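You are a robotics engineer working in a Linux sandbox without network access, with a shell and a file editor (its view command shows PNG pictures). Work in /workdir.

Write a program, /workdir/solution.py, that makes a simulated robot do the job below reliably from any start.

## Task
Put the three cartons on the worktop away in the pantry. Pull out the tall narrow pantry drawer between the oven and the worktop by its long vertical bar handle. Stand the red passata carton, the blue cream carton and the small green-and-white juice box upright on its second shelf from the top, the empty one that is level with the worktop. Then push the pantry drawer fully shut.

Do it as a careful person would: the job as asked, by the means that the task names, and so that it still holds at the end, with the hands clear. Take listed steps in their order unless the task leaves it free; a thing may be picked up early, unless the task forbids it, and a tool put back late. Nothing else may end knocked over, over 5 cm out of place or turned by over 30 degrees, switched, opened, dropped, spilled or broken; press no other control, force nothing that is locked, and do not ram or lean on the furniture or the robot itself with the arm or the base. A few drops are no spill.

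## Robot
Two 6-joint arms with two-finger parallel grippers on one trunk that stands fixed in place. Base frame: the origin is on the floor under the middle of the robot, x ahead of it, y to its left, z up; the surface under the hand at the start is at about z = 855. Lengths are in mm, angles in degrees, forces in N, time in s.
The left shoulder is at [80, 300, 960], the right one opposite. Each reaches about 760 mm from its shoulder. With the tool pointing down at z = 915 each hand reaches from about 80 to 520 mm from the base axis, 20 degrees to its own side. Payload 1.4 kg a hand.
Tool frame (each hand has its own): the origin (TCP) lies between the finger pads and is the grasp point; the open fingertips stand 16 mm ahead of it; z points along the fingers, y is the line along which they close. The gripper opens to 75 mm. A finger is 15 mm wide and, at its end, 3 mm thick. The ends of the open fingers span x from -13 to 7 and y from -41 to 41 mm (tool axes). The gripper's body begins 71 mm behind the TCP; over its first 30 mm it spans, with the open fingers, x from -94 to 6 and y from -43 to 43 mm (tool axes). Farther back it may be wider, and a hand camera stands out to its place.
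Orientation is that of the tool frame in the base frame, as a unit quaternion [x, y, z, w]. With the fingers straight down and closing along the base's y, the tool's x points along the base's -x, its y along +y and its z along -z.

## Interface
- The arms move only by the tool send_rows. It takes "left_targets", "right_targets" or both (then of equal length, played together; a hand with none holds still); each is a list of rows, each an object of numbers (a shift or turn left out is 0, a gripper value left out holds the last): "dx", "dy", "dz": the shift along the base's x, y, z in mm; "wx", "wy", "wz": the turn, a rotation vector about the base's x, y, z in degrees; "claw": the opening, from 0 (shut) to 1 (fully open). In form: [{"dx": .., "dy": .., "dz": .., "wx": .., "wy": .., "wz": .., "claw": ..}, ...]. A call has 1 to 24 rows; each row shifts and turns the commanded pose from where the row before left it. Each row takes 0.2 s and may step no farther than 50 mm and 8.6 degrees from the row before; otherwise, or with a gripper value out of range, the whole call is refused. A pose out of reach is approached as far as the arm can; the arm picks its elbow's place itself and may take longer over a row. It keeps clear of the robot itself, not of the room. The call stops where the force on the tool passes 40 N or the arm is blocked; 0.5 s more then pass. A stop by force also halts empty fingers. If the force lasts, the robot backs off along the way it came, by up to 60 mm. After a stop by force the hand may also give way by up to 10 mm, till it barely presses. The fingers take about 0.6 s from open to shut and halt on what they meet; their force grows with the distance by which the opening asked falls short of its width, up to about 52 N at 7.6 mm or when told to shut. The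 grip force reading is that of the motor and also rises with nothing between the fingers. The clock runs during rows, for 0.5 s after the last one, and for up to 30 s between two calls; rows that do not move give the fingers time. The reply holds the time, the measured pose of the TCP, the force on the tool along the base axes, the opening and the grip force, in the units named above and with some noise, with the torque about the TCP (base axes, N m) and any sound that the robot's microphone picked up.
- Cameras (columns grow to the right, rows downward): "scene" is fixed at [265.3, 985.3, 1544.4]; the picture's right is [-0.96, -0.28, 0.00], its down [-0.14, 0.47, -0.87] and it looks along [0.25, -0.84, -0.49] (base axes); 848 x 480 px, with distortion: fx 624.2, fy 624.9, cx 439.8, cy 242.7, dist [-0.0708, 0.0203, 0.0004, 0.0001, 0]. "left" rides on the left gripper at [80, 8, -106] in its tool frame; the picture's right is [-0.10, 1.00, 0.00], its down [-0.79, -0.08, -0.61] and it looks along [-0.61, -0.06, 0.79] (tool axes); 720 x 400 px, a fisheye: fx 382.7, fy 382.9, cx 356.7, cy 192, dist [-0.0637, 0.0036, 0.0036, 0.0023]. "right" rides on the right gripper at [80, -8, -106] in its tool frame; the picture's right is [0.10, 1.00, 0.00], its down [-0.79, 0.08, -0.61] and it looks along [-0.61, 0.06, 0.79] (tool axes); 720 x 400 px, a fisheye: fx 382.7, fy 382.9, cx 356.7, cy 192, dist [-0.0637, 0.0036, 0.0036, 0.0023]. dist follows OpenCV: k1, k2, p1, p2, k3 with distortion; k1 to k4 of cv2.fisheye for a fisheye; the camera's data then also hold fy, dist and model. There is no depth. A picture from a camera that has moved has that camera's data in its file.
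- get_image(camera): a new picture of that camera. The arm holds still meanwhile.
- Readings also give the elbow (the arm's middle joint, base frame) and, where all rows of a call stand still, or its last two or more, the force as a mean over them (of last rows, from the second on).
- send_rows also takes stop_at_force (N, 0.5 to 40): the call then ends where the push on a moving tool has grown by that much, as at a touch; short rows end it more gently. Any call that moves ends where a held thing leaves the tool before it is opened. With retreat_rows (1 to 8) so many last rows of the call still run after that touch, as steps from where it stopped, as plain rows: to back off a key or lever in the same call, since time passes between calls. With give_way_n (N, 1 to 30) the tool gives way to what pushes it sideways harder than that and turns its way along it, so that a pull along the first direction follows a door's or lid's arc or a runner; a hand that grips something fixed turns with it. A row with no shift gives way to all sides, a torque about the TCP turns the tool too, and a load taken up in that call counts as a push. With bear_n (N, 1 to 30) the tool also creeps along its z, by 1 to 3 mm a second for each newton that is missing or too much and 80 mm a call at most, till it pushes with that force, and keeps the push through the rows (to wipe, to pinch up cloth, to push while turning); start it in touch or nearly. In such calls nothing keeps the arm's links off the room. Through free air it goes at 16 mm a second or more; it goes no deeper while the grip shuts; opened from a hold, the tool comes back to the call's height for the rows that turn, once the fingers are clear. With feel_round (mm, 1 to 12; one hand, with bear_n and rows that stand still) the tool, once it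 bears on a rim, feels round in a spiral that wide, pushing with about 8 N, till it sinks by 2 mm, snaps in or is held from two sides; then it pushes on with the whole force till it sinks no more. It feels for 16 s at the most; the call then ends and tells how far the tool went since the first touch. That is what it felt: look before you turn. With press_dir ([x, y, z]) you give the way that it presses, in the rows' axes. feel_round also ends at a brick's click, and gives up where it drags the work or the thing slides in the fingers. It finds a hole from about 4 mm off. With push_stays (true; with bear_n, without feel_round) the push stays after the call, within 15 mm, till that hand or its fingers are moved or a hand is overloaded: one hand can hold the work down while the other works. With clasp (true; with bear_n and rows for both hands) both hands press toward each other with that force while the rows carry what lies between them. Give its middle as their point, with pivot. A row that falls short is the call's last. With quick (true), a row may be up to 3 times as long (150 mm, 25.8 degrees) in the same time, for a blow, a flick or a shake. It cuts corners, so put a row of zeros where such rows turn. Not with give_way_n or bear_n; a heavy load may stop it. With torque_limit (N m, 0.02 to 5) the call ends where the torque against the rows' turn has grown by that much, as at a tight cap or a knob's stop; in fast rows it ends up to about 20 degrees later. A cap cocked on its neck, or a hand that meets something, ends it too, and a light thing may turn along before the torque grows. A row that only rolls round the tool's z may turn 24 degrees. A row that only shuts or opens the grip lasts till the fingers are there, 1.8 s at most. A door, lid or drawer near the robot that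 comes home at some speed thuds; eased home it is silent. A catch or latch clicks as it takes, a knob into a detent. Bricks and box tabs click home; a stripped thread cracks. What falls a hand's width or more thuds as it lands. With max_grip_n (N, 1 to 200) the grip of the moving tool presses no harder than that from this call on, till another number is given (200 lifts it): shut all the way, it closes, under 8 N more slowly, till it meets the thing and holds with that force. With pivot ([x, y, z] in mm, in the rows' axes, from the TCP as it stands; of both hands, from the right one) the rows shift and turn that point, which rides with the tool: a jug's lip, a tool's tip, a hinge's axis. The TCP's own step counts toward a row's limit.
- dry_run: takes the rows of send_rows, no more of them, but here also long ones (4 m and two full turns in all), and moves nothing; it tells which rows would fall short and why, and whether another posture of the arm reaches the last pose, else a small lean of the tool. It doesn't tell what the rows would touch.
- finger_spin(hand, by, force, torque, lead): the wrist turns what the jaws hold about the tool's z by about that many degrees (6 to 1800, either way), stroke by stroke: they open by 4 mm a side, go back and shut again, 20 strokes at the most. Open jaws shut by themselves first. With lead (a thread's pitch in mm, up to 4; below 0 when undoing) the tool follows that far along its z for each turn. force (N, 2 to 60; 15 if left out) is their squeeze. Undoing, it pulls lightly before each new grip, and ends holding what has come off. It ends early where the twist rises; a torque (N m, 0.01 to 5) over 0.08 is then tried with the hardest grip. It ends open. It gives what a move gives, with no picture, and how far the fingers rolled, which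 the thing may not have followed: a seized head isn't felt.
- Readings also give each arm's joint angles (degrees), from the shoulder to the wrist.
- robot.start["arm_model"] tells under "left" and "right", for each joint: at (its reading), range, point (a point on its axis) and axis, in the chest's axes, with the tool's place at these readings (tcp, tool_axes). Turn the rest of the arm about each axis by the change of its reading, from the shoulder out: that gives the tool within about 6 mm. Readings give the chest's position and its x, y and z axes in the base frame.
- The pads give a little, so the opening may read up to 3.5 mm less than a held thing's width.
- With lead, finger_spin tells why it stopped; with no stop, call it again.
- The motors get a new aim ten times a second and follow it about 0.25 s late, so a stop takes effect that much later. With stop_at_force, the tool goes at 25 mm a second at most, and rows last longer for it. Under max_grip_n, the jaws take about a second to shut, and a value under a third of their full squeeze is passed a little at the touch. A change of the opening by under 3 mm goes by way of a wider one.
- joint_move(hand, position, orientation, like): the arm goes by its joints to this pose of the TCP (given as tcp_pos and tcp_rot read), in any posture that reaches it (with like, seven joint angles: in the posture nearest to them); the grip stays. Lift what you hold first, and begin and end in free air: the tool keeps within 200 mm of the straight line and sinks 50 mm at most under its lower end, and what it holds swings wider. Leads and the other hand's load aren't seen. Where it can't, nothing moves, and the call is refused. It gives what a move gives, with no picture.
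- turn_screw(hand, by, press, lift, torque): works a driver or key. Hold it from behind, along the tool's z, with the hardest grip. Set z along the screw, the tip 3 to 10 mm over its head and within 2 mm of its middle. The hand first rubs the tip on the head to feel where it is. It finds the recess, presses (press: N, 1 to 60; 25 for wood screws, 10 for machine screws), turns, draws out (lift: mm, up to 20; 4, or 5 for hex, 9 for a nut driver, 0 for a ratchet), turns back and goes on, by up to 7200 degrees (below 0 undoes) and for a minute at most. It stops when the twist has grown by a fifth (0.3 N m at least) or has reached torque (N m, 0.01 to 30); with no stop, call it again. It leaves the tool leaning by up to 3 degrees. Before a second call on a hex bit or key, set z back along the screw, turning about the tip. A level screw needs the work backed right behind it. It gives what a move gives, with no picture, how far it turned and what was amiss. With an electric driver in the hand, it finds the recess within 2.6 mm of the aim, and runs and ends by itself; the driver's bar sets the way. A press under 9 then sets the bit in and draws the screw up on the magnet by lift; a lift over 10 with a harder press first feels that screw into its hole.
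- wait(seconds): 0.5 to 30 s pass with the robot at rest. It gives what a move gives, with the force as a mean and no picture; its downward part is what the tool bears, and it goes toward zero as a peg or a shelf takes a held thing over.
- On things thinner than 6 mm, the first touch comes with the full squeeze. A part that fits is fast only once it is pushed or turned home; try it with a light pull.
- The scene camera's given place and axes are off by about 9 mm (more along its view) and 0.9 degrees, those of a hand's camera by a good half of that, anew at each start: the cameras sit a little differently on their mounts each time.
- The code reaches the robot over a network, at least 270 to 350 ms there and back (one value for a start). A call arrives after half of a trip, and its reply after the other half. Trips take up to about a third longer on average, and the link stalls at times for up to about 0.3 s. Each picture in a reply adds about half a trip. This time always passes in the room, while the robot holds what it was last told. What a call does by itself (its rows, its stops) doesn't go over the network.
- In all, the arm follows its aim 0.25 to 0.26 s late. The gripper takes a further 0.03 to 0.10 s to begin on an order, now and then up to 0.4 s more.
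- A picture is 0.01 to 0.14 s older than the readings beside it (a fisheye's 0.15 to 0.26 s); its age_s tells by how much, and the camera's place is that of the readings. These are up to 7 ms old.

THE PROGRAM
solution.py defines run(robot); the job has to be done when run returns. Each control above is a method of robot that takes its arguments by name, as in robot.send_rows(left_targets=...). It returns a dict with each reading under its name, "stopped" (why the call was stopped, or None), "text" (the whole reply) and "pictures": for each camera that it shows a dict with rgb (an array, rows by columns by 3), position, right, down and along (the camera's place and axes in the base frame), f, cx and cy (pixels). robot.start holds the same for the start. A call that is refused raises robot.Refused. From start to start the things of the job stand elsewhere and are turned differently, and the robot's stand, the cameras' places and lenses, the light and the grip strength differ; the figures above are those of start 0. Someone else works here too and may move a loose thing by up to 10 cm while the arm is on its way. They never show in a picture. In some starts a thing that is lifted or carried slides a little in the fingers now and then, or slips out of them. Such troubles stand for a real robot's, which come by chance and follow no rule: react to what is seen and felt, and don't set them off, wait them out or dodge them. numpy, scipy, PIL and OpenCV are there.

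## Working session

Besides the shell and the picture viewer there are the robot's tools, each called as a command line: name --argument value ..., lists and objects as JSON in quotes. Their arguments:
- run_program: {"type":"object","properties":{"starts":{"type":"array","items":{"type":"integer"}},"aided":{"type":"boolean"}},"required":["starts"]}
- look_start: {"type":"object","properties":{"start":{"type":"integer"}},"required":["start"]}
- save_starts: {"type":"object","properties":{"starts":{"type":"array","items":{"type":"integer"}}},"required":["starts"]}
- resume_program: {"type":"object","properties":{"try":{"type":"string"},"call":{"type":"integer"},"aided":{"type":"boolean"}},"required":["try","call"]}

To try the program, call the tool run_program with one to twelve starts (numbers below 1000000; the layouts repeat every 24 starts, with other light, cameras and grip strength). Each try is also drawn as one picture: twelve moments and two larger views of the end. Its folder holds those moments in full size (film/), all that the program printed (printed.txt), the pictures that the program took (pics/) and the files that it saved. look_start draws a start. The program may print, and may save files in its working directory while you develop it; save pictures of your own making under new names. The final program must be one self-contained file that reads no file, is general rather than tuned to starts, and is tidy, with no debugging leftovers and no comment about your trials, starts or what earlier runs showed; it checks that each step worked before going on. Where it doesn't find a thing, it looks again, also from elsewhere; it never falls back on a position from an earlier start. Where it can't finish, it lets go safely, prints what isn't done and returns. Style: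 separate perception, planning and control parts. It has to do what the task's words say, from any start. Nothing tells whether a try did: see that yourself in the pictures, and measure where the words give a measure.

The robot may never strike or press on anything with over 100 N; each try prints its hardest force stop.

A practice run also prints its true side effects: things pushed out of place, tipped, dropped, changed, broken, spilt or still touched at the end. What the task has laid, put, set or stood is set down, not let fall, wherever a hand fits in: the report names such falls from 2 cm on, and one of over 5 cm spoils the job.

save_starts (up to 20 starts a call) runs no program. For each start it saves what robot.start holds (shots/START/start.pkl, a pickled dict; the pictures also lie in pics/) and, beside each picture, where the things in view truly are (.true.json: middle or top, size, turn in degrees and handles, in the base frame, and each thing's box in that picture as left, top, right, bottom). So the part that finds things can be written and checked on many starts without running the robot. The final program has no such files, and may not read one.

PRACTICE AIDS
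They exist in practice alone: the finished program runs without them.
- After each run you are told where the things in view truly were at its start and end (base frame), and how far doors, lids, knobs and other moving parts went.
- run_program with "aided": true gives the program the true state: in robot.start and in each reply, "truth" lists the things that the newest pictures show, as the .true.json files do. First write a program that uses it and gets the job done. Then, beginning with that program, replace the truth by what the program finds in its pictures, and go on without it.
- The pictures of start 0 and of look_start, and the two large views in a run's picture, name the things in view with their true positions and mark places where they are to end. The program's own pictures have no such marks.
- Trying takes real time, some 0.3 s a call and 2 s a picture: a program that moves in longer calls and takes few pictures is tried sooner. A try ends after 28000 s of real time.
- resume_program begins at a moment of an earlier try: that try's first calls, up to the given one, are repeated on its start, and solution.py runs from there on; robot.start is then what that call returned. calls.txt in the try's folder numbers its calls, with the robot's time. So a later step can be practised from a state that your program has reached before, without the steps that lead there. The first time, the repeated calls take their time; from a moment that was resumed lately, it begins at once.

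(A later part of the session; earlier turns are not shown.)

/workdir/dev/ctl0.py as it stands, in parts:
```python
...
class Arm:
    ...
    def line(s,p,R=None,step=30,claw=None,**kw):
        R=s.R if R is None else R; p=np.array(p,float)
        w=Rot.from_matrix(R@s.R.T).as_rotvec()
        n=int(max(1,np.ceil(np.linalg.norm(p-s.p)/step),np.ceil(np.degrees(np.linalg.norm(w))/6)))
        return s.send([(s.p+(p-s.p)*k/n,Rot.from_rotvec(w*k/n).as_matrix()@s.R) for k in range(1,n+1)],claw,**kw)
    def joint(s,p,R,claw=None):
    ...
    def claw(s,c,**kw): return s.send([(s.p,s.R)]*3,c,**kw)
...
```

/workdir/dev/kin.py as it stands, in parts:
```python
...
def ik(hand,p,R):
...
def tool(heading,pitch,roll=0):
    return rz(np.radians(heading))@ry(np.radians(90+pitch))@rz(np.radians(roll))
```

View /workdir/runs/004_start4/film.png

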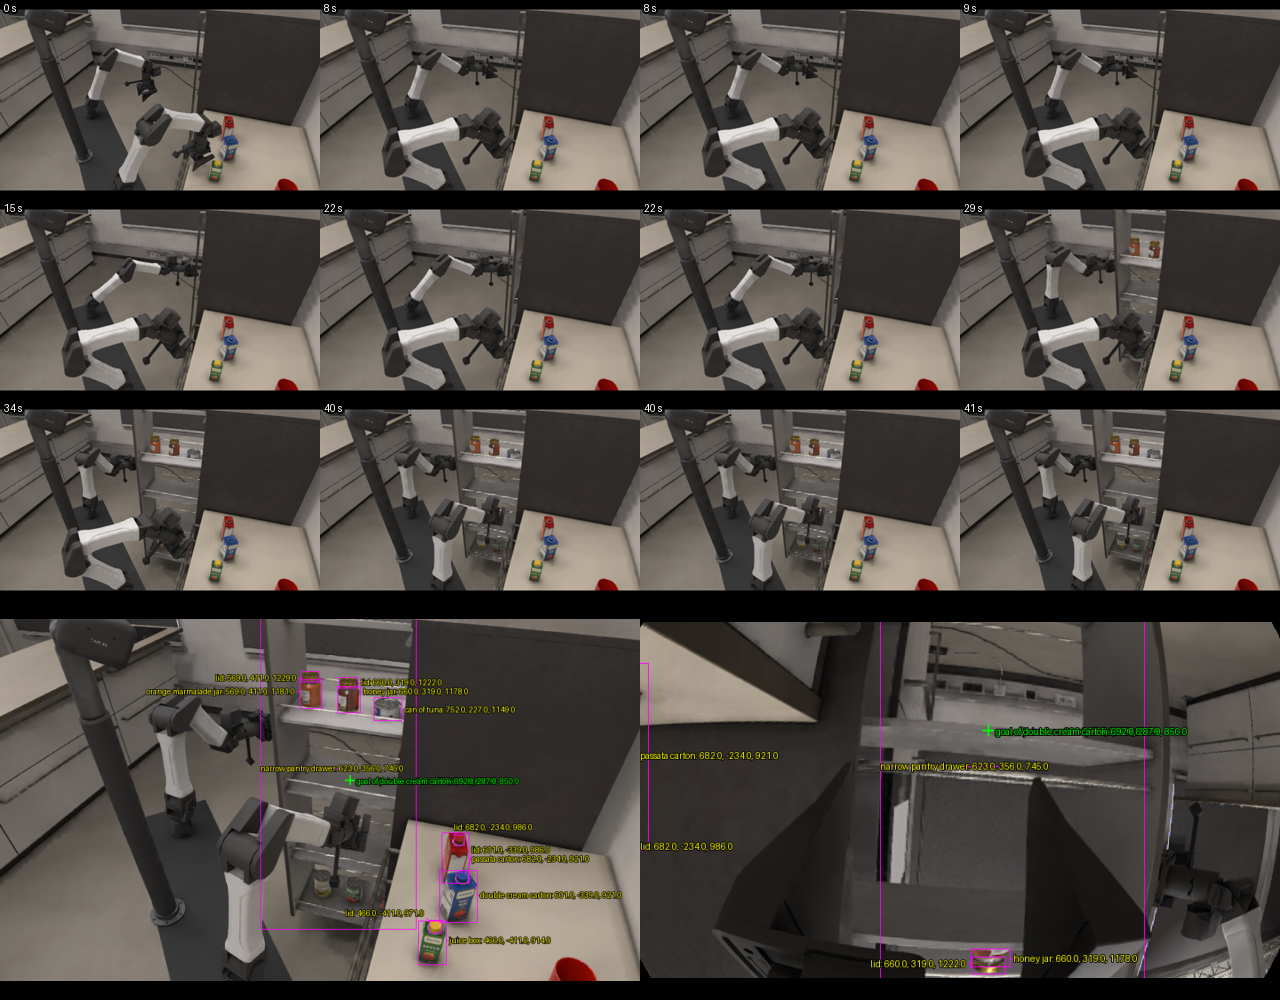

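```bash
cd /workdir/runs/004_start4; python3 -c "
import cv2,numpy as np,pickle
a=cv2.imread('pics/026_scene.png'); cv2.imwrite('../../pics/a.png',cv2.resize(a[0:480,300:620],None,fx=2.5,fy=2.5,interpolation=cv2.INTER_CUBIC))
ims=[cv2.imread('pics/'+n+'.png')[::-1,::-1] for n in ('005_left','008_left','010_left','013_left','028_right','030_right')]
cv2.imwrite('../../pics/b.png',np.vstack([np.hstack(ims[i:i+2]) for i in (0,2,4)]))
r=pickle.load(open('e_s.pkl','rb'))
for t in r['truth']:
    if 'pantry' in t['name']: print(t)
print(r.keys())
"
```

```text
{'name': 'narrow pantry drawer', 'centre': [624.0, 356.0, 745.0], 'handles': [[473.0, 506.0, 1010.0]], 'moves': 'slides', 'axis': [-0.71, 0.71, 0.0], 'now': 418.3, 'shut_open': [0.0, 440.0]}
{'name': 'narrow pantry third shelf', 'top': [692.0, 287.0, 850.0], 'size': [470.0, 229.0], 'yaw': -45.0}
dict_keys(['stopped', 'text', 'taken', 'truth', 'pictures'])
```

View /workdir/pics/a.png

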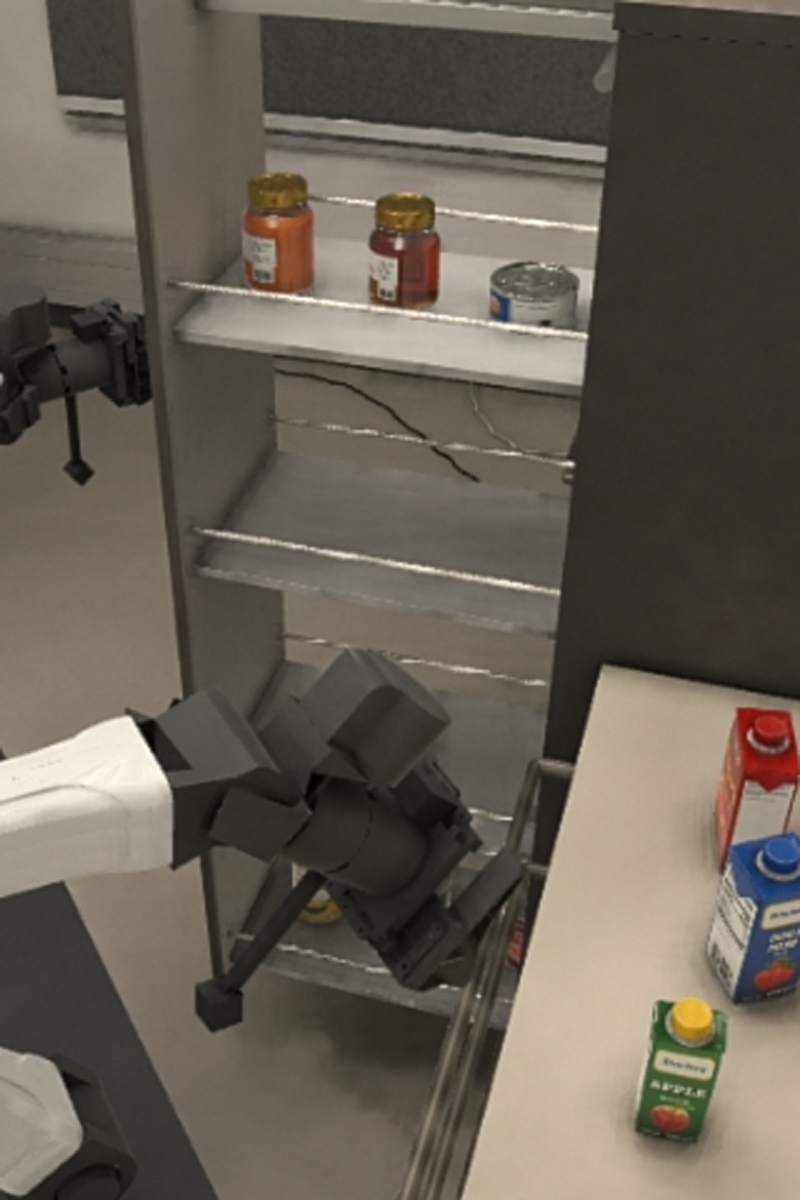

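View /workdir/pics/b.png

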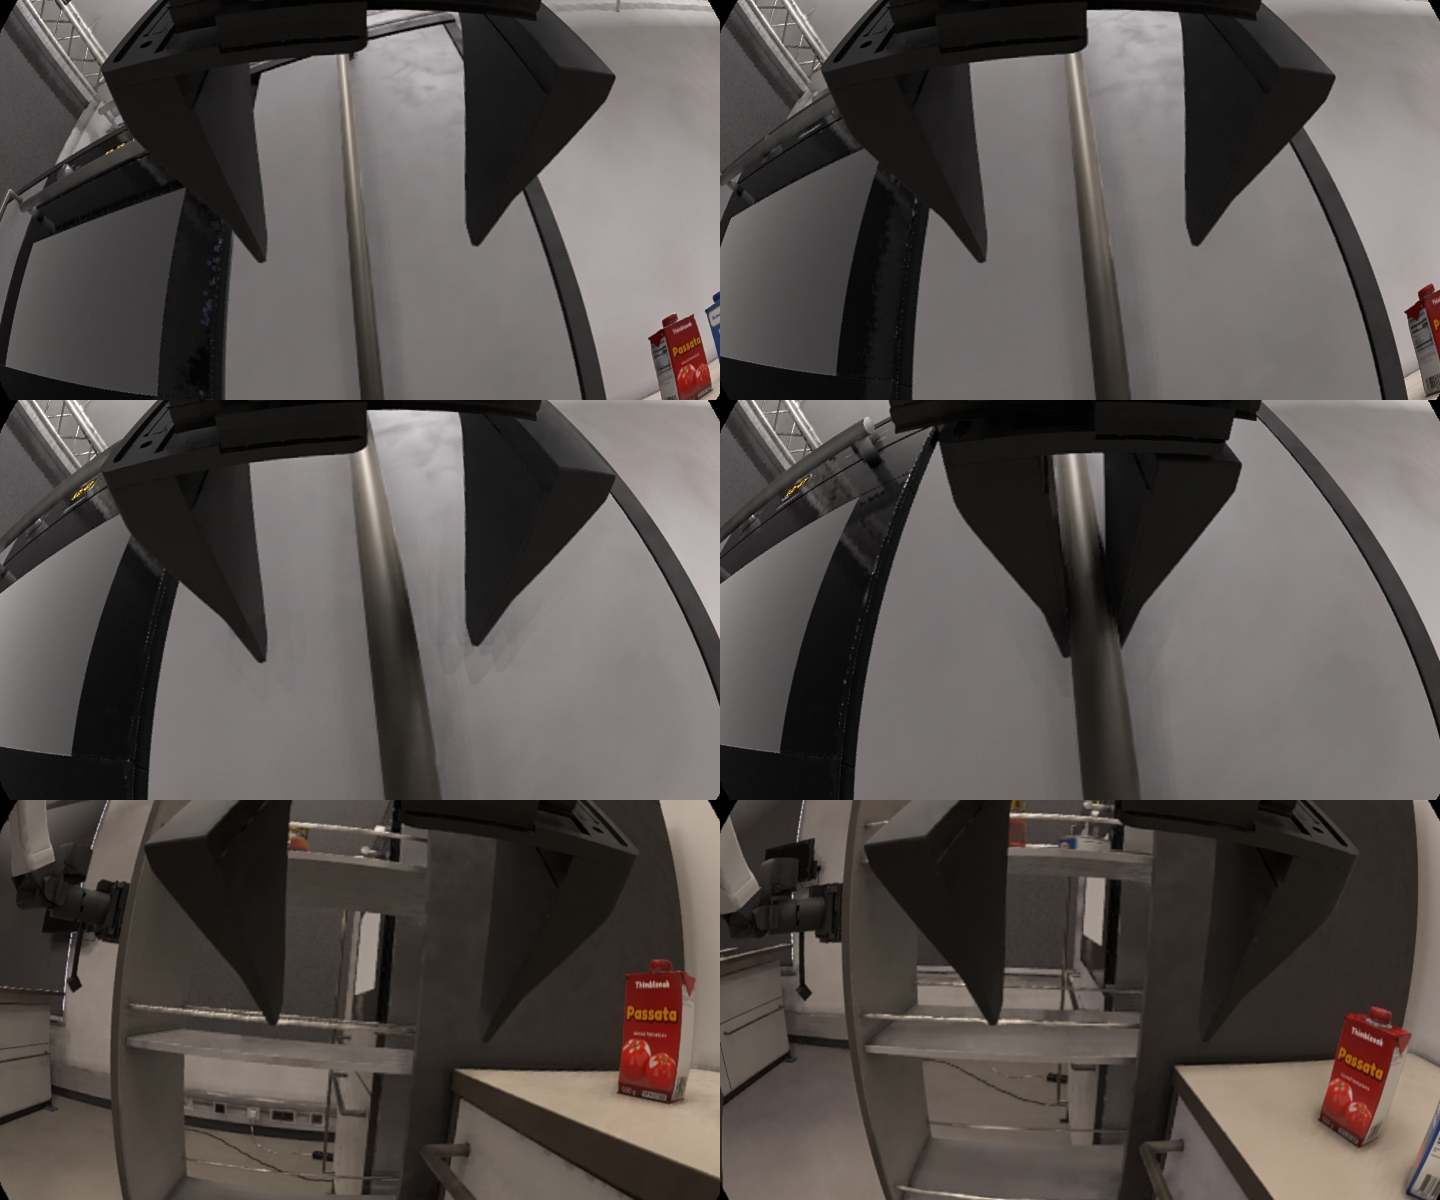

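```bash
cd /workdir
cat > dev/util.py <<'E'
import json,pickle,numpy as np,cv2
from scipy.spatial.transform import Rotation as Rot
class Cam:
    def __init__(s,d):
        s.p=np.array(d['position'],float); R=np.array([d['right'],d['down'],d['along']],float).T
        U,_,V=np.linalg.svd(R); s.R=U@V
        s.f=np.array([d['f'],d['fy']]); s.c=np.array([d['cx'],d['cy']]); s.k=np.array(d['dist']); s.fish=d['model']=='fisheye'; s.rgb=d.get('rgb')
    def project(s,P):
        X=(np.asarray(P,float)-s.p)@s.R; k=s.k
        if s.fish:
            r=np.hypot(X[...,0],X[...,1])+1e-9; t=np.arctan2(r,X[...,2]); t2=t*t
            xy=X[...,:2]*(t*(1+t2*(k[0]+t2*(k[1]+t2*(k[2]+t2*k[3]))))/r)[...,None]; bad=t>1.3
        else:
            z=np.maximum(X[...,2],1e-3); x=X[...,0]/z; y=X[...,1]/z; r2=x*x+y*y; g=1+r2*(k[0]+r2*(k[1]+r2*k[4]))
            xy=np.stack([x*g+2*k[2]*x*y+k[3]*(r2+2*x*x),y*g+k[2]*(r2+2*y*y)+2*k[3]*x*y],-1); bad=(r2>3)|(X[...,2]<1)
        uv=xy*s.f+s.c; uv[bad]=-9999
        return uv
    def ray(s,uv):
        uv=np.asarray(uv,float).reshape(-1,1,2); K=np.array([[s.f[0],0,s.c[0]],[0,s.f[1],s.c[1]],[0,0,1]])
        xy=(cv2.fisheye.undistortPoints(uv,K,s.k) if s.fish else cv2.undistortPoints(uv,K,s.k))[:,0]
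        d=np.c_[xy,np.ones(len(xy))]@s.R.T
        return d/np.linalg.norm(d,axis=1)[:,None]
def truth(n):
    T={}
    for c in ('scene','left','right'):
        for t in json.load(open(f'/workdir/shots/{n%24}/pics/000_{c}.true.json'))['things']:
            if t['name']!='lid': T.setdefault(t['name'],t)
    return T
def kframe(n):
    d=truth(n)['narrow pantry drawer']; u=np.array(d['axis']); u/=np.linalg.norm(u)
    return np.array(d['handles'][0])*[1,1,0],np.array([u,[-u[1],u[0],0],[0,0,1]]).T
def start(n): return pickle.load(open(f'/workdir/shots/{n}/start.pkl','rb'))
def kcam(d,n):
    c=Cam(d); o,R=kframe(n); c.p=(c.p-o)@R; c.R=R.T@c.R; return c
def loadpic(path):
    d=json.load(open(path+'.json')); d['rgb']=cv2.imread(path+'.png')[...,::-1].copy(); return d
E
cat > dev/tri.py <<'E'
import sys; sys.path.insert(0,'dev')
from util import *
C={n:kcam(start(n)['pictures']['scene'],n) for n in range(24)}
def tri(name,obs):
    A=np.zeros((3,3)); b=np.zeros(3)
    for n,x,y in obs:
        d=C[n].ray([x%848,y%480])[0]; M=np.eye(3)-np.outer(d,d); A+=M; b+=M@C[n].p
    P=np.linalg.solve(A,b); print(name,P.round(),[np.linalg.norm(C[n].project(P[None])[0]-[x%848,y%480]).round() for n,x,y in obs])
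tri('top corner',[(7,1224,37),(6,342,53),(2,485,587),(21,1380,519),(17,1387,983),(19,1312,41),(12,541,44),(23,1395,1036),(10,509,1003),(11,1312,1003),(22,534,976),(5,1381,1033),(9,1382,514)])
tri('top back',[(2,694,613),(21,1680,543),(19,1514,30),(12,812,19),(23,1579,1023),(5,1559,1022),(13,1671,124),(22,768,965)])
tri('worktop front corner',[(2,490,755),(3,1382,730),(4,541,1227),(17,1376,1214),(19,1324,344),(16,516,1247),(11,1322,1141),(7,1241,241),(20,409,711),(6,367,261),(18,387,277),(14,515,813),(10,499,1169),(1,1390,299)])
tri('worktop back corner',[(2,670,787),(3,1613,754),(4,805,1273),(17,1604,1286),(19,1470,257),(16,803,1261),(11,1478,985),(10,622,1019),(21,1626,792),(1,1660,288),(9,1627,741),(8,783,800)])
tri('bar top',[(7,1150,93),(6,263,89),(15,1122,567),(18,267,31),(20,315,558),(14,415,535),(19,1226,71),(23,1297,1066),(22,409,1016),(10,399,997),(11,1210,979),(5,1283,1062)])
tri('bar top post',[(14,439,527),(19,1249,69),(23,1320,1063),(22,441,1012),(10,417,984),(5,1306,1060),(12,494,48),(1,1367,8)])
tri('front top left',[(7,1060,92),(6,188,80),(15,1048,549),(18,169,13),(20,229,554),(14,353,490),(19,1211,44),(23,1277,1035),(22,391,973),(5,1264,1031)])
tri('front top right',[(7,1214,52),(6,334,66),(15,1192,545),(18,357,3),(20,388,529),(14,552,509),(19,1305,57),(23,1383,1051),(22,519,997),(5,1368,1048)])
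tri('oven bottom right',[(7,1119,294),(6,240,286),(15,1092,763),(18,233,303),(20,283,744),(14,388,753),(19,1228,274),(0,194,330)])
tri('bar bottom',[(7,1205,426),(6,334,433),(15,1174,926),(20,371,870),(14,432,908),(10,427,1243),(11,1254,1191),(19,1257,469)])
tri('bar mid post',[(7,1180,294),(14,437,804),(19,1260,328),(23,1311,1321),(10,429,1158),(12,479,288),(0,284,336)])
tri('front bottom left',[(7,1161,440),(6,290,442),(15,1132,931),(20,327,876),(14,408,875),(10,404,1214)])
tri('top far left',[(19,1087,19),(23,1140,1008),(5,1143,1003)])
tri('oven top left',[(19,1115,32),(23,1169,1019),(5,1169,1015)])
tri('oven handle right',[(7,1053,181),(6,166,159),(15,1026,628),(18,139,120),(20,215,639),(14,318,592),(0,90,105),(23,1247,1103),(22,356,1060)])
tri('oven handle left',[(14,175,553),(23,1166,1072),(22,276,1018),(19,1113,85),(5,1167,1064)])
tri('drawer1 handle end',[(7,1255,264),(18,418,303),(14,530,848),(19,1325,390),(20,433,730)])
def hit(n,x,y,z):
    d=Cam(start(n)['pictures']['scene']); r=d.ray([x%848,y%480])[0]; return (d.p+r*(z-d.p[2])/r[2]).round()
for z in (850,):
  print([hit(11,x,y,z) for x,y in ((1041,1321),(1434,1314),(1037,1434),(1442,1428))],[hit(10,x,y,z) for x,y in ((210,1348),(601,1301),(622,1410))],[hit(1,x,y,z) for x,y in ((944,368),(1396,352),(1422,462))], [hit(13,x,y,z) for x,y in ((1089,193),(1152,184),(1225,410),(1115,441))],[hit(7,x,y,z) for x,y in ((1458,197),(1543,211))])
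print([ (n,C[n].p.round()) for n in range(24)])
E
python3 dev/tri.py
```

```text
top corner [ -50.  165. 1468.] [np.float64(18.0), np.float64(6.0), np.float64(12.0), np.float64(11.0), np.float64(4.0), np.float64(6.0), np.float64(2.0), np.float64(7.0), np.float64(3.0), np.float64(13.0), np.float64(14.0), np.float64(5.0), np.float64(3.0)]
top back [-618.  171. 1464.] [np.float64(8.0), np.float64(19.0), np.float64(5.0), np.float64(7.0), np.float64(3.0), np.float64(6.0), np.float64(9.0), np.float64(10.0)]
worktop front corner [-111.  182.  853.] [np.float64(9.0), np.float64(4.0), np.float64(8.0), np.float64(4.0), np.float64(10.0), np.float64(4.0), np.float64(9.0), np.float64(14.0), np.float64(11.0), np.float64(7.0), np.float64(8.0), np.float64(3.0), np.float64(2.0), np.float64(8.0)]
worktop back corner [-714.  173.  846.] [np.float64(11.0), np.float64(6.0), np.float64(12.0), np.float64(6.0), np.float64(8.0), np.float64(6.0), np.float64(9.0), np.float64(5.0), np.float64(9.0), np.float64(8.0), np.float64(1.0), np.float64(11.0)]
bar top [-3.000e+00  1.000e+00  1.418e+03] [np.float64(21.0), np.float64(3.0), np.float64(16.0), np.float64(1.0), np.float64(20.0), np.float64(8.0), np.float64(7.0), np.float64(13.0), np.float64(11.0), np.float64(4.0), np.float64(12.0), np.float64(8.0)]
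bar top post [ -51.    2. 1407.] [np.float64(8.0), np.float64(8.0), np.float64(6.0), np.float64(8.0), np.float64(3.0), np.float64(5.0), np.float64(6.0), np.float64(10.0)]
front top left [ -58. -150. 1444.] [np.float64(17.0), np.float64(9.0), np.float64(17.0), np.float64(1.0), np.float64(19.0), np.float64(5.0), np.float64(6.0), np.float64(8.0), np.float64(8.0), np.float64(5.0)]
front top right [ -52.  146. 1446.] [np.float64(16.0), np.float64(8.0), np.float64(14.0), np.float64(2.0), np.float64(17.0), np.float64(4.0), np.float64(5.0), np.float64(8.0), np.float64(12.0), np.float64(7.0)]
oven bottom right [ -52. -155.  888.] [np.float64(14.0), np.float64(11.0), np.float64(14.0), np.float64(10.0), np.float64(13.0), np.float64(7.0), np.float64(5.0), np.float64(2.0)]
bar bottom [ -7.  -2. 231.] [np.float64(11.0), np.float64(9.0), np.float64(16.0), np.float64(10.0), np.float64(3.0), np.float64(6.0), np.float64(4.0), np.float64(6.0)]
bar mid post [-51.   1. 816.] [np.float64(13.0), np.float64(1.0), np.float64(7.0), np.float64(10.0), np.float64(5.0), np.float64(3.0), np.float64(5.0)]
front bottom left [ -77. -155.  141.] [np.float64(9.0), np.float64(13.0), np.float64(14.0), np.float64(11.0), np.float64(6.0), np.float64(4.0)]
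top far left [  44. -729. 1473.] [np.float64(2.0), np.float64(5.0), np.float64(3.0)]
oven top left [   9. -594. 1445.] [np.float64(1.0), np.float64(3.0), np.float64(3.0)]
oven handle right [ -20. -220. 1294.] [np.float64(12.0), np.float64(9.0), np.float64(16.0), np.float64(5.0), np.float64(20.0), np.float64(1.0), np.float64(11.0), np.float64(6.0), np.float64(3.0)]
oven handle left [   6. -681. 1298.] [np.float64(5.0), np.float64(6.0), np.float64(6.0), np.float64(4.0), np.float64(2.0)]
drawer1 handle end [-64. 235. 807.] [np.float64(15.0), np.float64(7.0), np.float64(4.0), np.float64(10.0), np.float64(11.0)]
[array([162., 445., 850.]), array([ 170., -424.,  850.]), array([-76., 435., 850.]), array([ -69., -426.,  850.])] [array([174., 414., 850.]), array([ 163., -451.,  850.]), array([ -69., -441.,  850.])] [array([169., 398., 850.]), array([ 167., -457.,  850.]), array([ -74., -453.,  850.])] [array([-58., 449., 850.]), array([135., 428., 850.]), array([ 135., -427.,  850.]), array([-103., -424.,  850.])] [array([ 188., -485.,  850.]), array([ -59., -495.,  850.])]
[(0, array([ 904., -192., 1544.])), (1, array([ 140., 1140., 1724.])), (2, array([-368., 1770., 2238.])), (3, array([  20., 1022., 1949.])), (4, array([-183., 1259., 1728.])), (5, array([ 339.,  505., 1520.])), (6, array([1172.,  139., 1990.])), (7, array([ 986., -265., 2038.])), (8, array([ -57.,  991., 1848.])), (9, array([ 258.,  987., 1896.])), (10, array([ 438.,  421., 2056.])), (11, array([ 314.,  454., 2151.])), (12, array([ 355.,  889., 1720.])), (13, array([-396., 1314., 2030.])), (14, array([ 349.,  274., 1506.])), (15, array([1231.,  158., 1914.])), (16, array([ -17., 1014., 1875.])), (17, array([-288., 1141., 1828.])), (18, array([1003.,   62., 1687.])), (19, array([ 367.,  644., 1523.])), (20, array([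 964.,  -17., 2102.])), (21, array([-132., 1443., 1886.])), (22, array([ 289.,  507., 1516.])), (23, array([ 420.,  591., 1528.]))]
```

```bash
cd /workdir; cat > dev/ortho.py <<'E'
import sys; sys.path.insert(0,'dev')
from util import *
def ortho(c,axis,val,ra,rb,scale=1.0):
    a=np.arange(ra[0],ra[1],1/scale); b=np.arange(rb[1],rb[0],-1/scale)
    A,B=np.meshgrid(a,b); V=np.full_like(A,val)
    P=np.stack({0:[V,A,B],1:[A,V,B],2:[B,A,V]}[axis],-1)
    uv=c.project(P).astype(np.float32)
    im=cv2.remap(np.ascontiguousarray(c.rgb[...,::-1]),uv[...,0],uv[...,1],cv2.INTER_CUBIC)
    im=(255*(im/255.)**0.7).astype(np.uint8)
    for x in range(int(np.ceil(ra[0]/100))*100,ra[1],100):
        X=int((x-ra[0])*scale); cv2.line(im,(X,0),(X,8),(0,255,255)); cv2.putText(im,str(x),(X-12,20),0,0.35,(0,255,255))
        for y in range(int(np.ceil(rb[0]/100))*100,rb[1],100): cv2.circle(im,(X,int((rb[1]-y)*scale)),1,(0,255,255),-1)
    for y in range(int(np.ceil(rb[0]/100))*100,rb[1],100):
        cv2.putText(im,str(y),(2,int((rb[1]-y)*scale)+3),0,0.35,(0,255,255))
    return im
if __name__=='__main__':
    C={n:kcam(start(n)['pictures']['scene'],n) for n in (6,20,15,18)}
    cv2.imwrite('pics/a.png',np.vstack([ortho(C[n],0,-54,(-1100,1000),(50,1550),0.6) for n in (20,)]+[ortho(C[n],0,-125,(-1100,1000),(50,950),0.6) for n in (18,)]))
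E
python3 dev/ortho.py
```

```text
(no output)
```

View /workdir/pics/a.png

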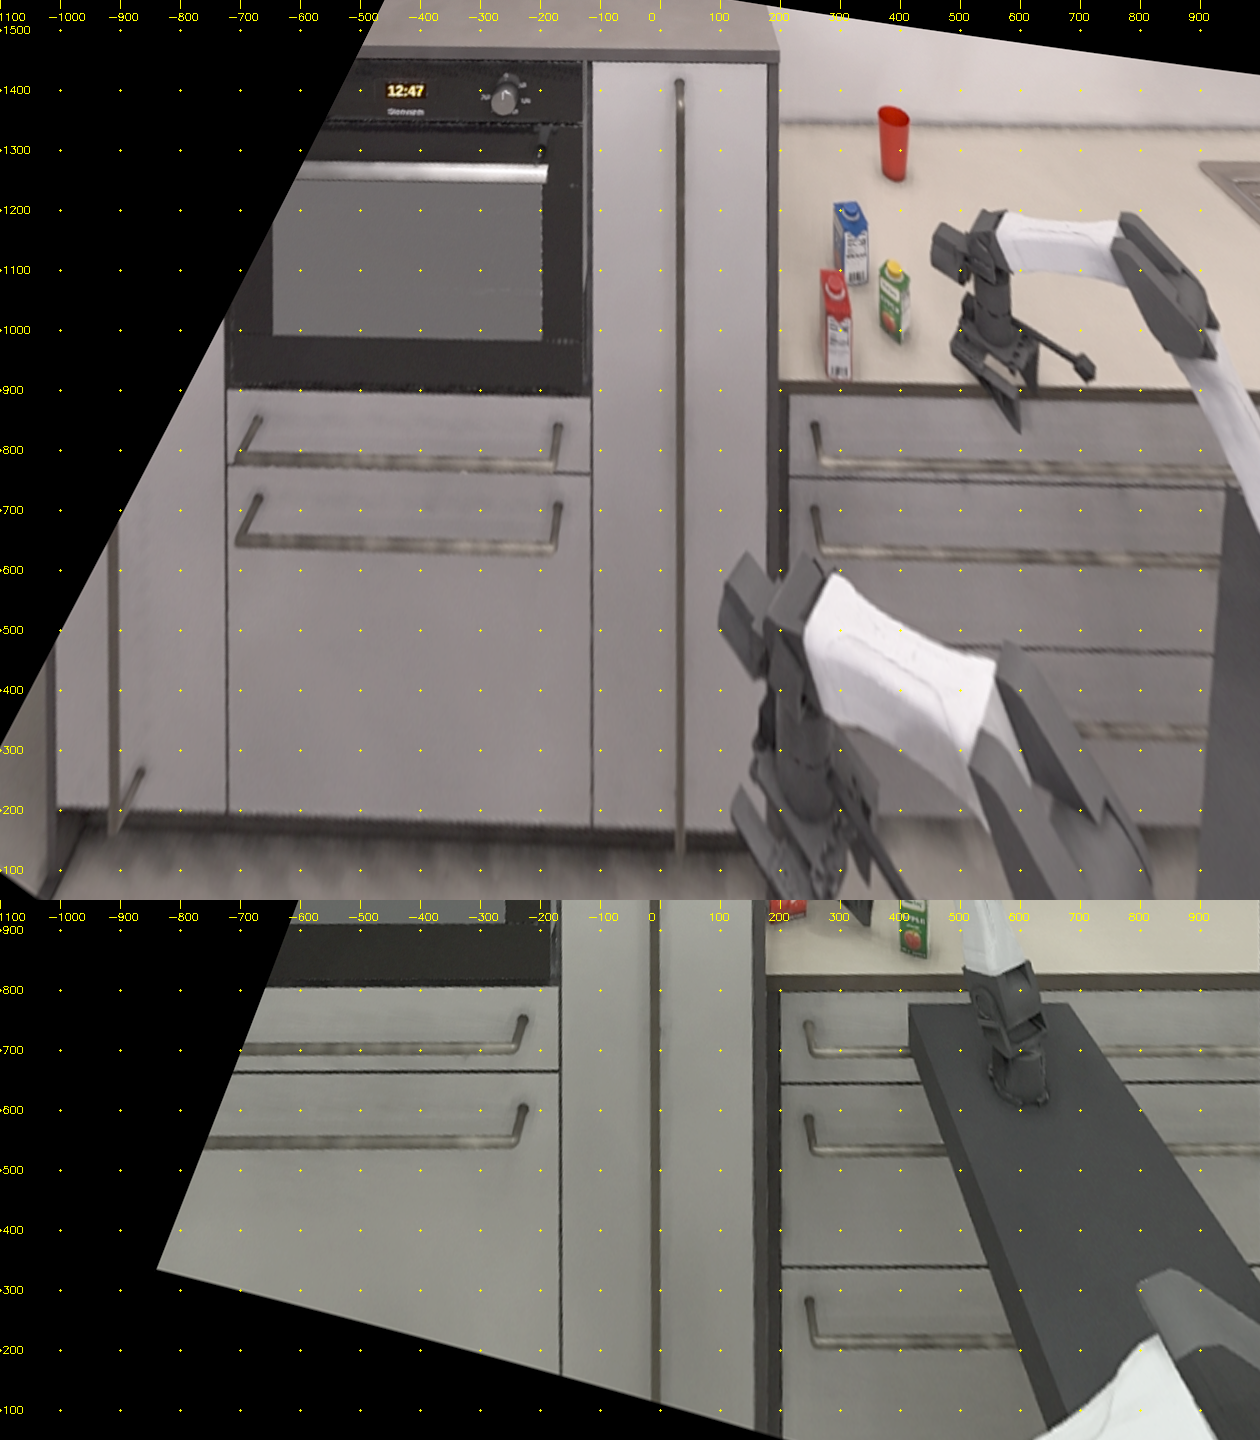

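```bash
cd /workdir; cat > dev/ex2.py <<'E'
def run(robot):
    L,Rr=Arm(robot,'left'),Arm(robot,'right')
    log=[]
    def snap(a,cam,tag):
        r=robot.get_image(camera=cam)
        log.append(dict(tag=tag,cam=cam,pic=r['pictures'][cam],read={k:v for k,v in a.last.items() if k not in('pictures',)},truth=r.get('truth'),cmd=(a.p,a.R)))
    print(robot.dry_run(left_targets=[dict(dz=40)]*6)['text'])
    print(robot.dry_run(left_targets=[dict(dx=300,dz=40),dict(wy=-60)]))
    Rr.line(Rr.p+[-20,0,110])
    Rr.joint([330,-380,1120],tool(-10,45))
    c=np.array(robot.start['pictures']['scene']['position'])
    for i,(p,h,pt,ro) in enumerate([([440,60,1230],-75,0,0),([440,60,1230],-75,0,-60),([440,60,1230],-75,0,45),([440,60,1230],-75,0,100),([440,100,1200],-40,0,90),([440,100,1200],-40,0,-90)]):
        L.joint(p,tool(h,pt,ro)); snap(L,'scene','hand')
    L.claw(0); snap(L,'scene','hand')
    L.joint([440,60,1230],tool(-75,0,45)); snap(L,'scene','hand'); L.claw(1)
    rng=np.random.default_rng(0)
    H=np.array([769,140,0.]); u=np.array([-1,1,0])/2**.5; v=np.array([-1,-1,0])/2**.5
    def tour(a,ur,vr,hr,n):
        k=0
        while k<n:
            p=H+u*rng.uniform(*ur)+v*rng.uniform(*vr)+[0,0,rng.uniform(1050,1200)]
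            R=tool(rng.uniform(*hr),rng.uniform(5,65),rng.uniform(-25,25))
            q=ik(a.hand,p,R)
            if q is None or abs(q[3])>1.4 or abs(q[4])>1.2 or abs(q[5])>1.9 or not 0.6<q[2]<2.7 or q[1]<-0.7: continue
            a.joint(p,R); snap(a,a.hand,'tour'); k+=1
    tour(L,(120,350),(0,350),(-75,-20),20)
    L.joint([300,420,1100],tool(20,45))
    tour(Rr,(60,250),(280,560),(-10,45),20)
    Rr.joint([400,-300,1000],tool(0,60))
    r=robot.joint_move(hand='right',position=[400.,-300.,1050.],orientation=list(Rot.from_matrix(tool(0,60)).as_quat())); print(r['text'])
    Rr.p=np.array([400.,-300.,1050.])
    r=Rr.line([400,-300,1400]); print(r['text'])
    pickle.dump(log,open('log.pkl','wb'))
E
cat dev/kin.py dev/ctl0.py dev/ex2.py > solution.py
```

```text
(no output)
```

run_program --starts '[23]'

```text
start 23: the program ran to its end; ended at 168 s after 106 calls; force stops 0; side effects: none; picture: runs/005_start23/film.png
truly, at the start (base frame, mm): narrow pantry drawer middle [919.0, -11.0, 745.0], slid to 0.0 (shut 0.0, open 440.0); juice box middle [664.0, -193.0, 914.0], turned -50.0 degrees; passata carton middle [698.0, -107.0, 921.0], turned -126.0 degrees; double cream carton middle [837.0, -281.0, 921.0], turned -116.0 degrees; lid middle [664.0, -193.0, 971.0], turned -50.0 degrees; top drawer middle [549.0, -523.0, 723.0], slid to 0.0 (shut 0.0, open 430.0); lid middle [698.0, -107.0, 986.0], turned -126.0 degrees
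truly, at the end (base frame, mm): narrow pantry drawer middle [919.0, -11.0, 745.0], slid to 0.0 (shut 0.0, open 440.0); juice box middle [664.0, -193.0, 914.0], turned -50.0 degrees; passata carton middle [698.0, -107.0, 921.0], turned -126.0 degrees; double cream carton middle [837.0, -281.0, 921.0], turned -116.0 degrees; lid middle [664.0, -193.0, 971.0], turned -50.0 degrees; lid middle [698.0, -107.0, 986.0], turned -126.0 degrees
truly, parts that move: narrow pantry drawer slides from 0 (shut) to 440 (open) mm: 0 at the start, 0 to 0 on the way, 0 at the end; top drawer slides from 0 (shut) to 430 (open) mm: 0 at the start, 0 to 0 on the way, 0 at the end
3.5, 3.7] w 75.0 0.1 stop None []
  q [ 64. -22. 138. -18.  43.  16.]
right t 155.3 cmd [ 312.3  -19.8 1083.4] err [ 0.7 -0.1  0.7] [-0.6  0.4 -0.1] F [2.1, 1.0, 3.3] w 75.0 0.0 stop None []
  q [69. -4. 91. 57. 65. 55.]
right t 158.0 cmd [ 304.4  -47.2 1141.7] err [-0.3 -1.5  0.4] [0.  0.6 0.3] F [1.9, -4.8, -3.6] w 75.0 0.1 stop None []
  q [ 30.  -0.  87.  30.  -8. -17.]
right t 161.8 cmd [ 448.3  -59.1 1157.4] err [-1.  -1.2 -0.4] [-0.1  0.6 -0.6] F [-4.2, -1.2, -3.5] w 75.0 0.1 stop None []
  q [  0.  -3. 105.  48.  -0.   0.]
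right t 165.1 cmd [ 400. -300. 1000.] err [2.7 3.8 1. ] [-0.2 -0.   0.3] F [4.4, -0.3, 1.2] w 75.0 0.1 stop None []
time_s: 166.3
left_tcp_pos: [301.7, 421.3, 1100.3]
left_tcp_rot: [-0.157, 0.909, 0.066, 0.38]
left_contact_force: [0.6, 0.2, 1.3]
left_wrist_torque: [0.04, -0.02, -0.03]
left_grip_width: 75.0
left_finger_force: 0.0
left_joint angles: [-29.9, -26.6, 0.0, 105.9, 55.7, 82.7, -7.3]
left_elbow: [-25.3, 250.7, 1194.9]
right_tcp_pos: [398.5, -298.5, 1050.1]
right_tcp_rot: [-0.001, 0.965, -0.001, 0.261]
right_contact_force: [-4.6, 0.8, -4.9]
right_wrist_torque: [0.0, -0.05, -0.01]
right_grip_width: 75.0
right_finger_force: 0.1
right_joint angles: [0.4, -2.3, 0.0, 93.2, 58.8, 90.3, 0.3]
right_elbow: [70.3, -302.8, 1223.8]
chest position: [-0.0, 0.1, 960.0]
chest axes: [[1.0, 0.0, 0.0], [0.0, 1.0, 0.0], [0.0, 0.0, 1.0]]
head pan, tilt: [11.0, 28.7]
right t 168.0 cmd [ 400. -300. 1400.] err [ 2.00e-01  1.00e+00 -2.42e+02] [-0.1 -0.3 -0. ] F [-4.9, 0.1, -7.6] w 75.0 0.1 stop None []
time_s: 168.0
left_tcp_pos: [301.7, 421.3, 1100.3]
left_tcp_rot: [-0.157, 0.909, 0.066, 0.38]
left_contact_force: [0.7, 0.6, 0.5]
left_wrist_torque: [0.03, -0.05, -0.04]
left_grip_width: 75.0
left_finger_force: 0.0
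left_joint angles: [-29.9, -26.6, 0.0, 105.9, 55.7, 82.7, -7.3]
left_elbow: [-25.3, 250.7, 1194.9]
right_tcp_pos: [400.2, -299.0, 1158.0]
right_tcp_rot: [0.0, 0.965, -0.001, 0.261]
right_contact_force: [-4.9, 0.1, -7.6]
right_wrist_torque: [0.02, -0.06, -0.01]
right_grip_width: 75.0
right_finger_force: 0.1
right_joint angles: [0.3, 10.6, 0.0, 51.3, 87.8, 90.3, 0.3]
right_elbow: [129.5, -297.4, 1217.2]
right hand out of reach, approached as far as the arm can: row 4 (row 4: joint 4 at its end (1 is at the shoulder); short by 10.0 mm and 0.0 degrees)
right joints allow a turn about the tool's z of: [120.0, -120.0]
chest position: [-0.0, 0.1, 960.0]
chest axes: [[1.0, 0.0, 0.0], [0.0, 1.0, 0.0], [0.0, 0.0, 1.0]]
head pan, tilt: [11.0, 28.7]
```

```bash
cd /workdir; head -40 runs/005_start23/printed.txt | cut -c1-300; cat > dev/handview.py <<'E'
import sys; sys.path.insert(0,'dev')
from util import *
from ortho import ortho
log=pickle.load(open('runs/005_start23/log.pkl','rb'))
ims=[]
for e in log[:8]:
    c=Cam(e['pic']); p=np.array(e['read']['left_tcp_pos']); R=Rot.from_quat(e['read']['left_tcp_rot']).as_matrix()
    c.p=(c.p-p)@R; c.R=R.T@c.R; print(c.p.round())
    ax=0 if abs(c.p[0])>abs(c.p[1]) else 1
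    im=ortho(c,ax,-44 if ax==0 else 0,(-140,140),(-330,50),1.5)
    ims.append((255*(im/255.)**0.7).astype(np.uint8))
cv2.imwrite('pics/a.png',np.vstack([np.hstack(ims[:4]),np.hstack(ims[4:])]))
E
python3 dev/handview.py
```

```text
left hand would fall short: row 4, 5, 6 (row 4: joint 4 at its end (1 is at the shoulder); short by 36.0 mm and 0.0 degrees; no clear posture reaches the last pose from here; it does with the tool turned by [0.0, -30.0, 0.0] degrees about the base axes)
{'stopped': None, 'text': 'left hand would fall short: row 1, 2 (row 1: joint 4 at its end (1 is at the shoulder); short by 186.0 mm and 0.0 degrees; another posture of the arm reaches the last pose)', 'left hand would fall short': 'row 1, 2 (row 1: joint 4 at its end (1 is at the shoulder); short b
right t 2.3 cmd [ 377.9 -299.9  994.3] err [-0.3  0.8 -5.6] [-0.1  1.   0.1] F [-2.1, 0.2, -3.8] w 75.0 0.1 stop None []
  q [-19. -22.  98.  59.  -7.  -7.]
right t 4.7 cmd [ 330. -380. 1120.] err [0.  0.  1.1] [-0.2  0.4 -0.3] F [1.9, 1.0, 4.2] w 75.0 0.1 stop None []
  q [-13.   1.  91.  -2.  62.  -0.]
left t 9.0 cmd [ 440.   60. 1230.] err [ 2.4  1.1 -7.9] [0.3 1.3 0.6] F [-5.2, 1.1, -3.8] w 74.9 0.1 stop None []
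  q [-11.   8.  89.  -7.  64. -60.]
left t 12.4 cmd [ 440.   60. 1230.] err [-2.1 -0.7 -0.2] [-0.1  0.1  0.2] F [-1.5, -0.1, 0.8] w 74.9 0.1 stop None []
  q [-16.  -5. 100.  -5.  59.  45.]
left t 17.1 cmd [ 440.   60. 1230.] err [ 1.8 -0.4 -2.5] [-0.1  0.5 -0.1] F [1.9, 0.3, -0.6] w 74.9 0.0 stop None []
  q [-17.  -8. 112. -14.  58. 100.]
left t 20.3 cmd [ 440.   60. 1230.] err [ 2.5 -0.3 -3.2] [ 0.2  1.  -0.1] F [4.0, 0.0, 2.1] w 74.9 0.1 stop None []
  q [-29. -20. 125. -16.  11.  90.]
left t 22.9 cmd [ 440.  100. 1200.] err [ 1.3  0.  -2.6] [ 0.5  0.2 -0.3] F [6.1, -1.1, 3.0] w 74.9 0.0 stop None []
  q [-12. -13. 121. -18.  28. -90.]
left t 30.7 cmd [ 440.  100. 1200.] err [-1.5 -0.5 -1.9] [ 0.4 -0.1  0.1] F [-0.6, 0.3, -1.6] w 74.9 0.1 stop None []
left t 33.2 cmd [ 440.  100. 1200.] err [-1.3 -0.4 -1.9] [0.2 0.2 0.2] F [-2.0, -0.1, -1.7] w 0.0 37.7 stop None []
  q [-16.  -5. 100.  -5.  59.  45.]
left t 38.7 cmd [ 440.   60. 1230.] err [0.  2.1 0.4] [-0.   0.   0.4] F [-3.2, 1.7, -3.2] w 0.0 37.5 stop None []
left t 41.4 cmd [ 440.   60. 1230.] err [-0.3  1.6  0.6] [-0.   0.1  0.3] F [-2.7, 1.0, -2.2] w 75.0 0.0 stop None []
  q [-21.   7.  66.  71.   1. -23.]
left t 46.2 cmd [ 404.9  143.  1131.5] err [-0.6  0.7  1.5] [-0.3 -0.4 -0.4] F [2.4, 1.5, 2.7] w 75.0 0.0 stop None []
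  q [-7. 35. 47. 72. 38. 60.]
left t 49.9 cmd [ 530.8  169.  1054.2] err [-1.2 -0.9  2. ] [0.2 0.1 0.1] F [3.8, -1.4, 2.4] w 75.0 0.1 stop None []
  q [ 2.  2. 95. 36. 29. 15.]
left t 52.8 cmd [ 475.9  240.6 1070.3] err [-0.  -1.3 -1. ] [ 0.   0.1 -0.7] F [5.0, 0.4, 3.6] w 75.0 0.1 stop None []
  q [-25.   7.  58.  68.  23.  11.]
left t 55.5 cmd [ 385.    83.7 1190.1] err [-0.8  1.6  0.7] [-0.1 -0.5 -0.4] F [-4.7, 3.2, -7.3] w 75.0 0.1 stop None []
  q [ -1.  -6. 108.   8.  24.  15.]
left t 58.2 cmd [ 503.9  237.9 1108.7] err [ 2.4  2.2 -1.9] [-0.   0.7  0.1] F [5.6, 0.4, 2.5] w 75.0 0.0 stop None []
  q [ 4. 18. 80. 15. 33. -9.]
left t 60.5 cmd [ 592.3  242.3 1117.6] err [-1.5  1.   2.3] [ 0.2 -0.5 -0.2] F [-7.8, -0.7, -5.2] w 75.0 0.1 stop None []
  q [ 4. 16. 90. 17. 43. 31.]
left t 63.3 cmd [ 569.2  241.5 1063.6] err [ 3.5  2.1 -3.2] [0.  0.5 0.3] F [1.8, -0.4, -0.8] w 75.0 0.0 stop None []
  q [-32.  13.  70.  56.  26.  49.]
left t 66.5 cmd [ 418.5   24.1 1104.8] err [ 0.5 -0.2 -5.4] [ 0.1  0.8 -0.1] F [-1.1, 0.2, -3.9] w 75.0 0.1 stop None []
  q [-36.  -2.  84.  51.  12.  35.]
left t 68.7 cmd [ 376.3   60.2 1125. ] err [ 0.3  1.9 -1. ] [ 0.1  0.2 -0.2] F [4.2, -1.4, 4.7] w 75.0 0.1 stop None []
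  q [ 8. -0. 72. 71. 41. 55.]
[-297. -391.  -68.]
[ 182. -448.  -62.]
[-484.  -65.  -61.]
[-333.  357.  -63.]
[-310.  329. -246.]
[ 306. -331. -244.]
[ 308. -328. -246.]
[-481.  -61.  -61.]
```

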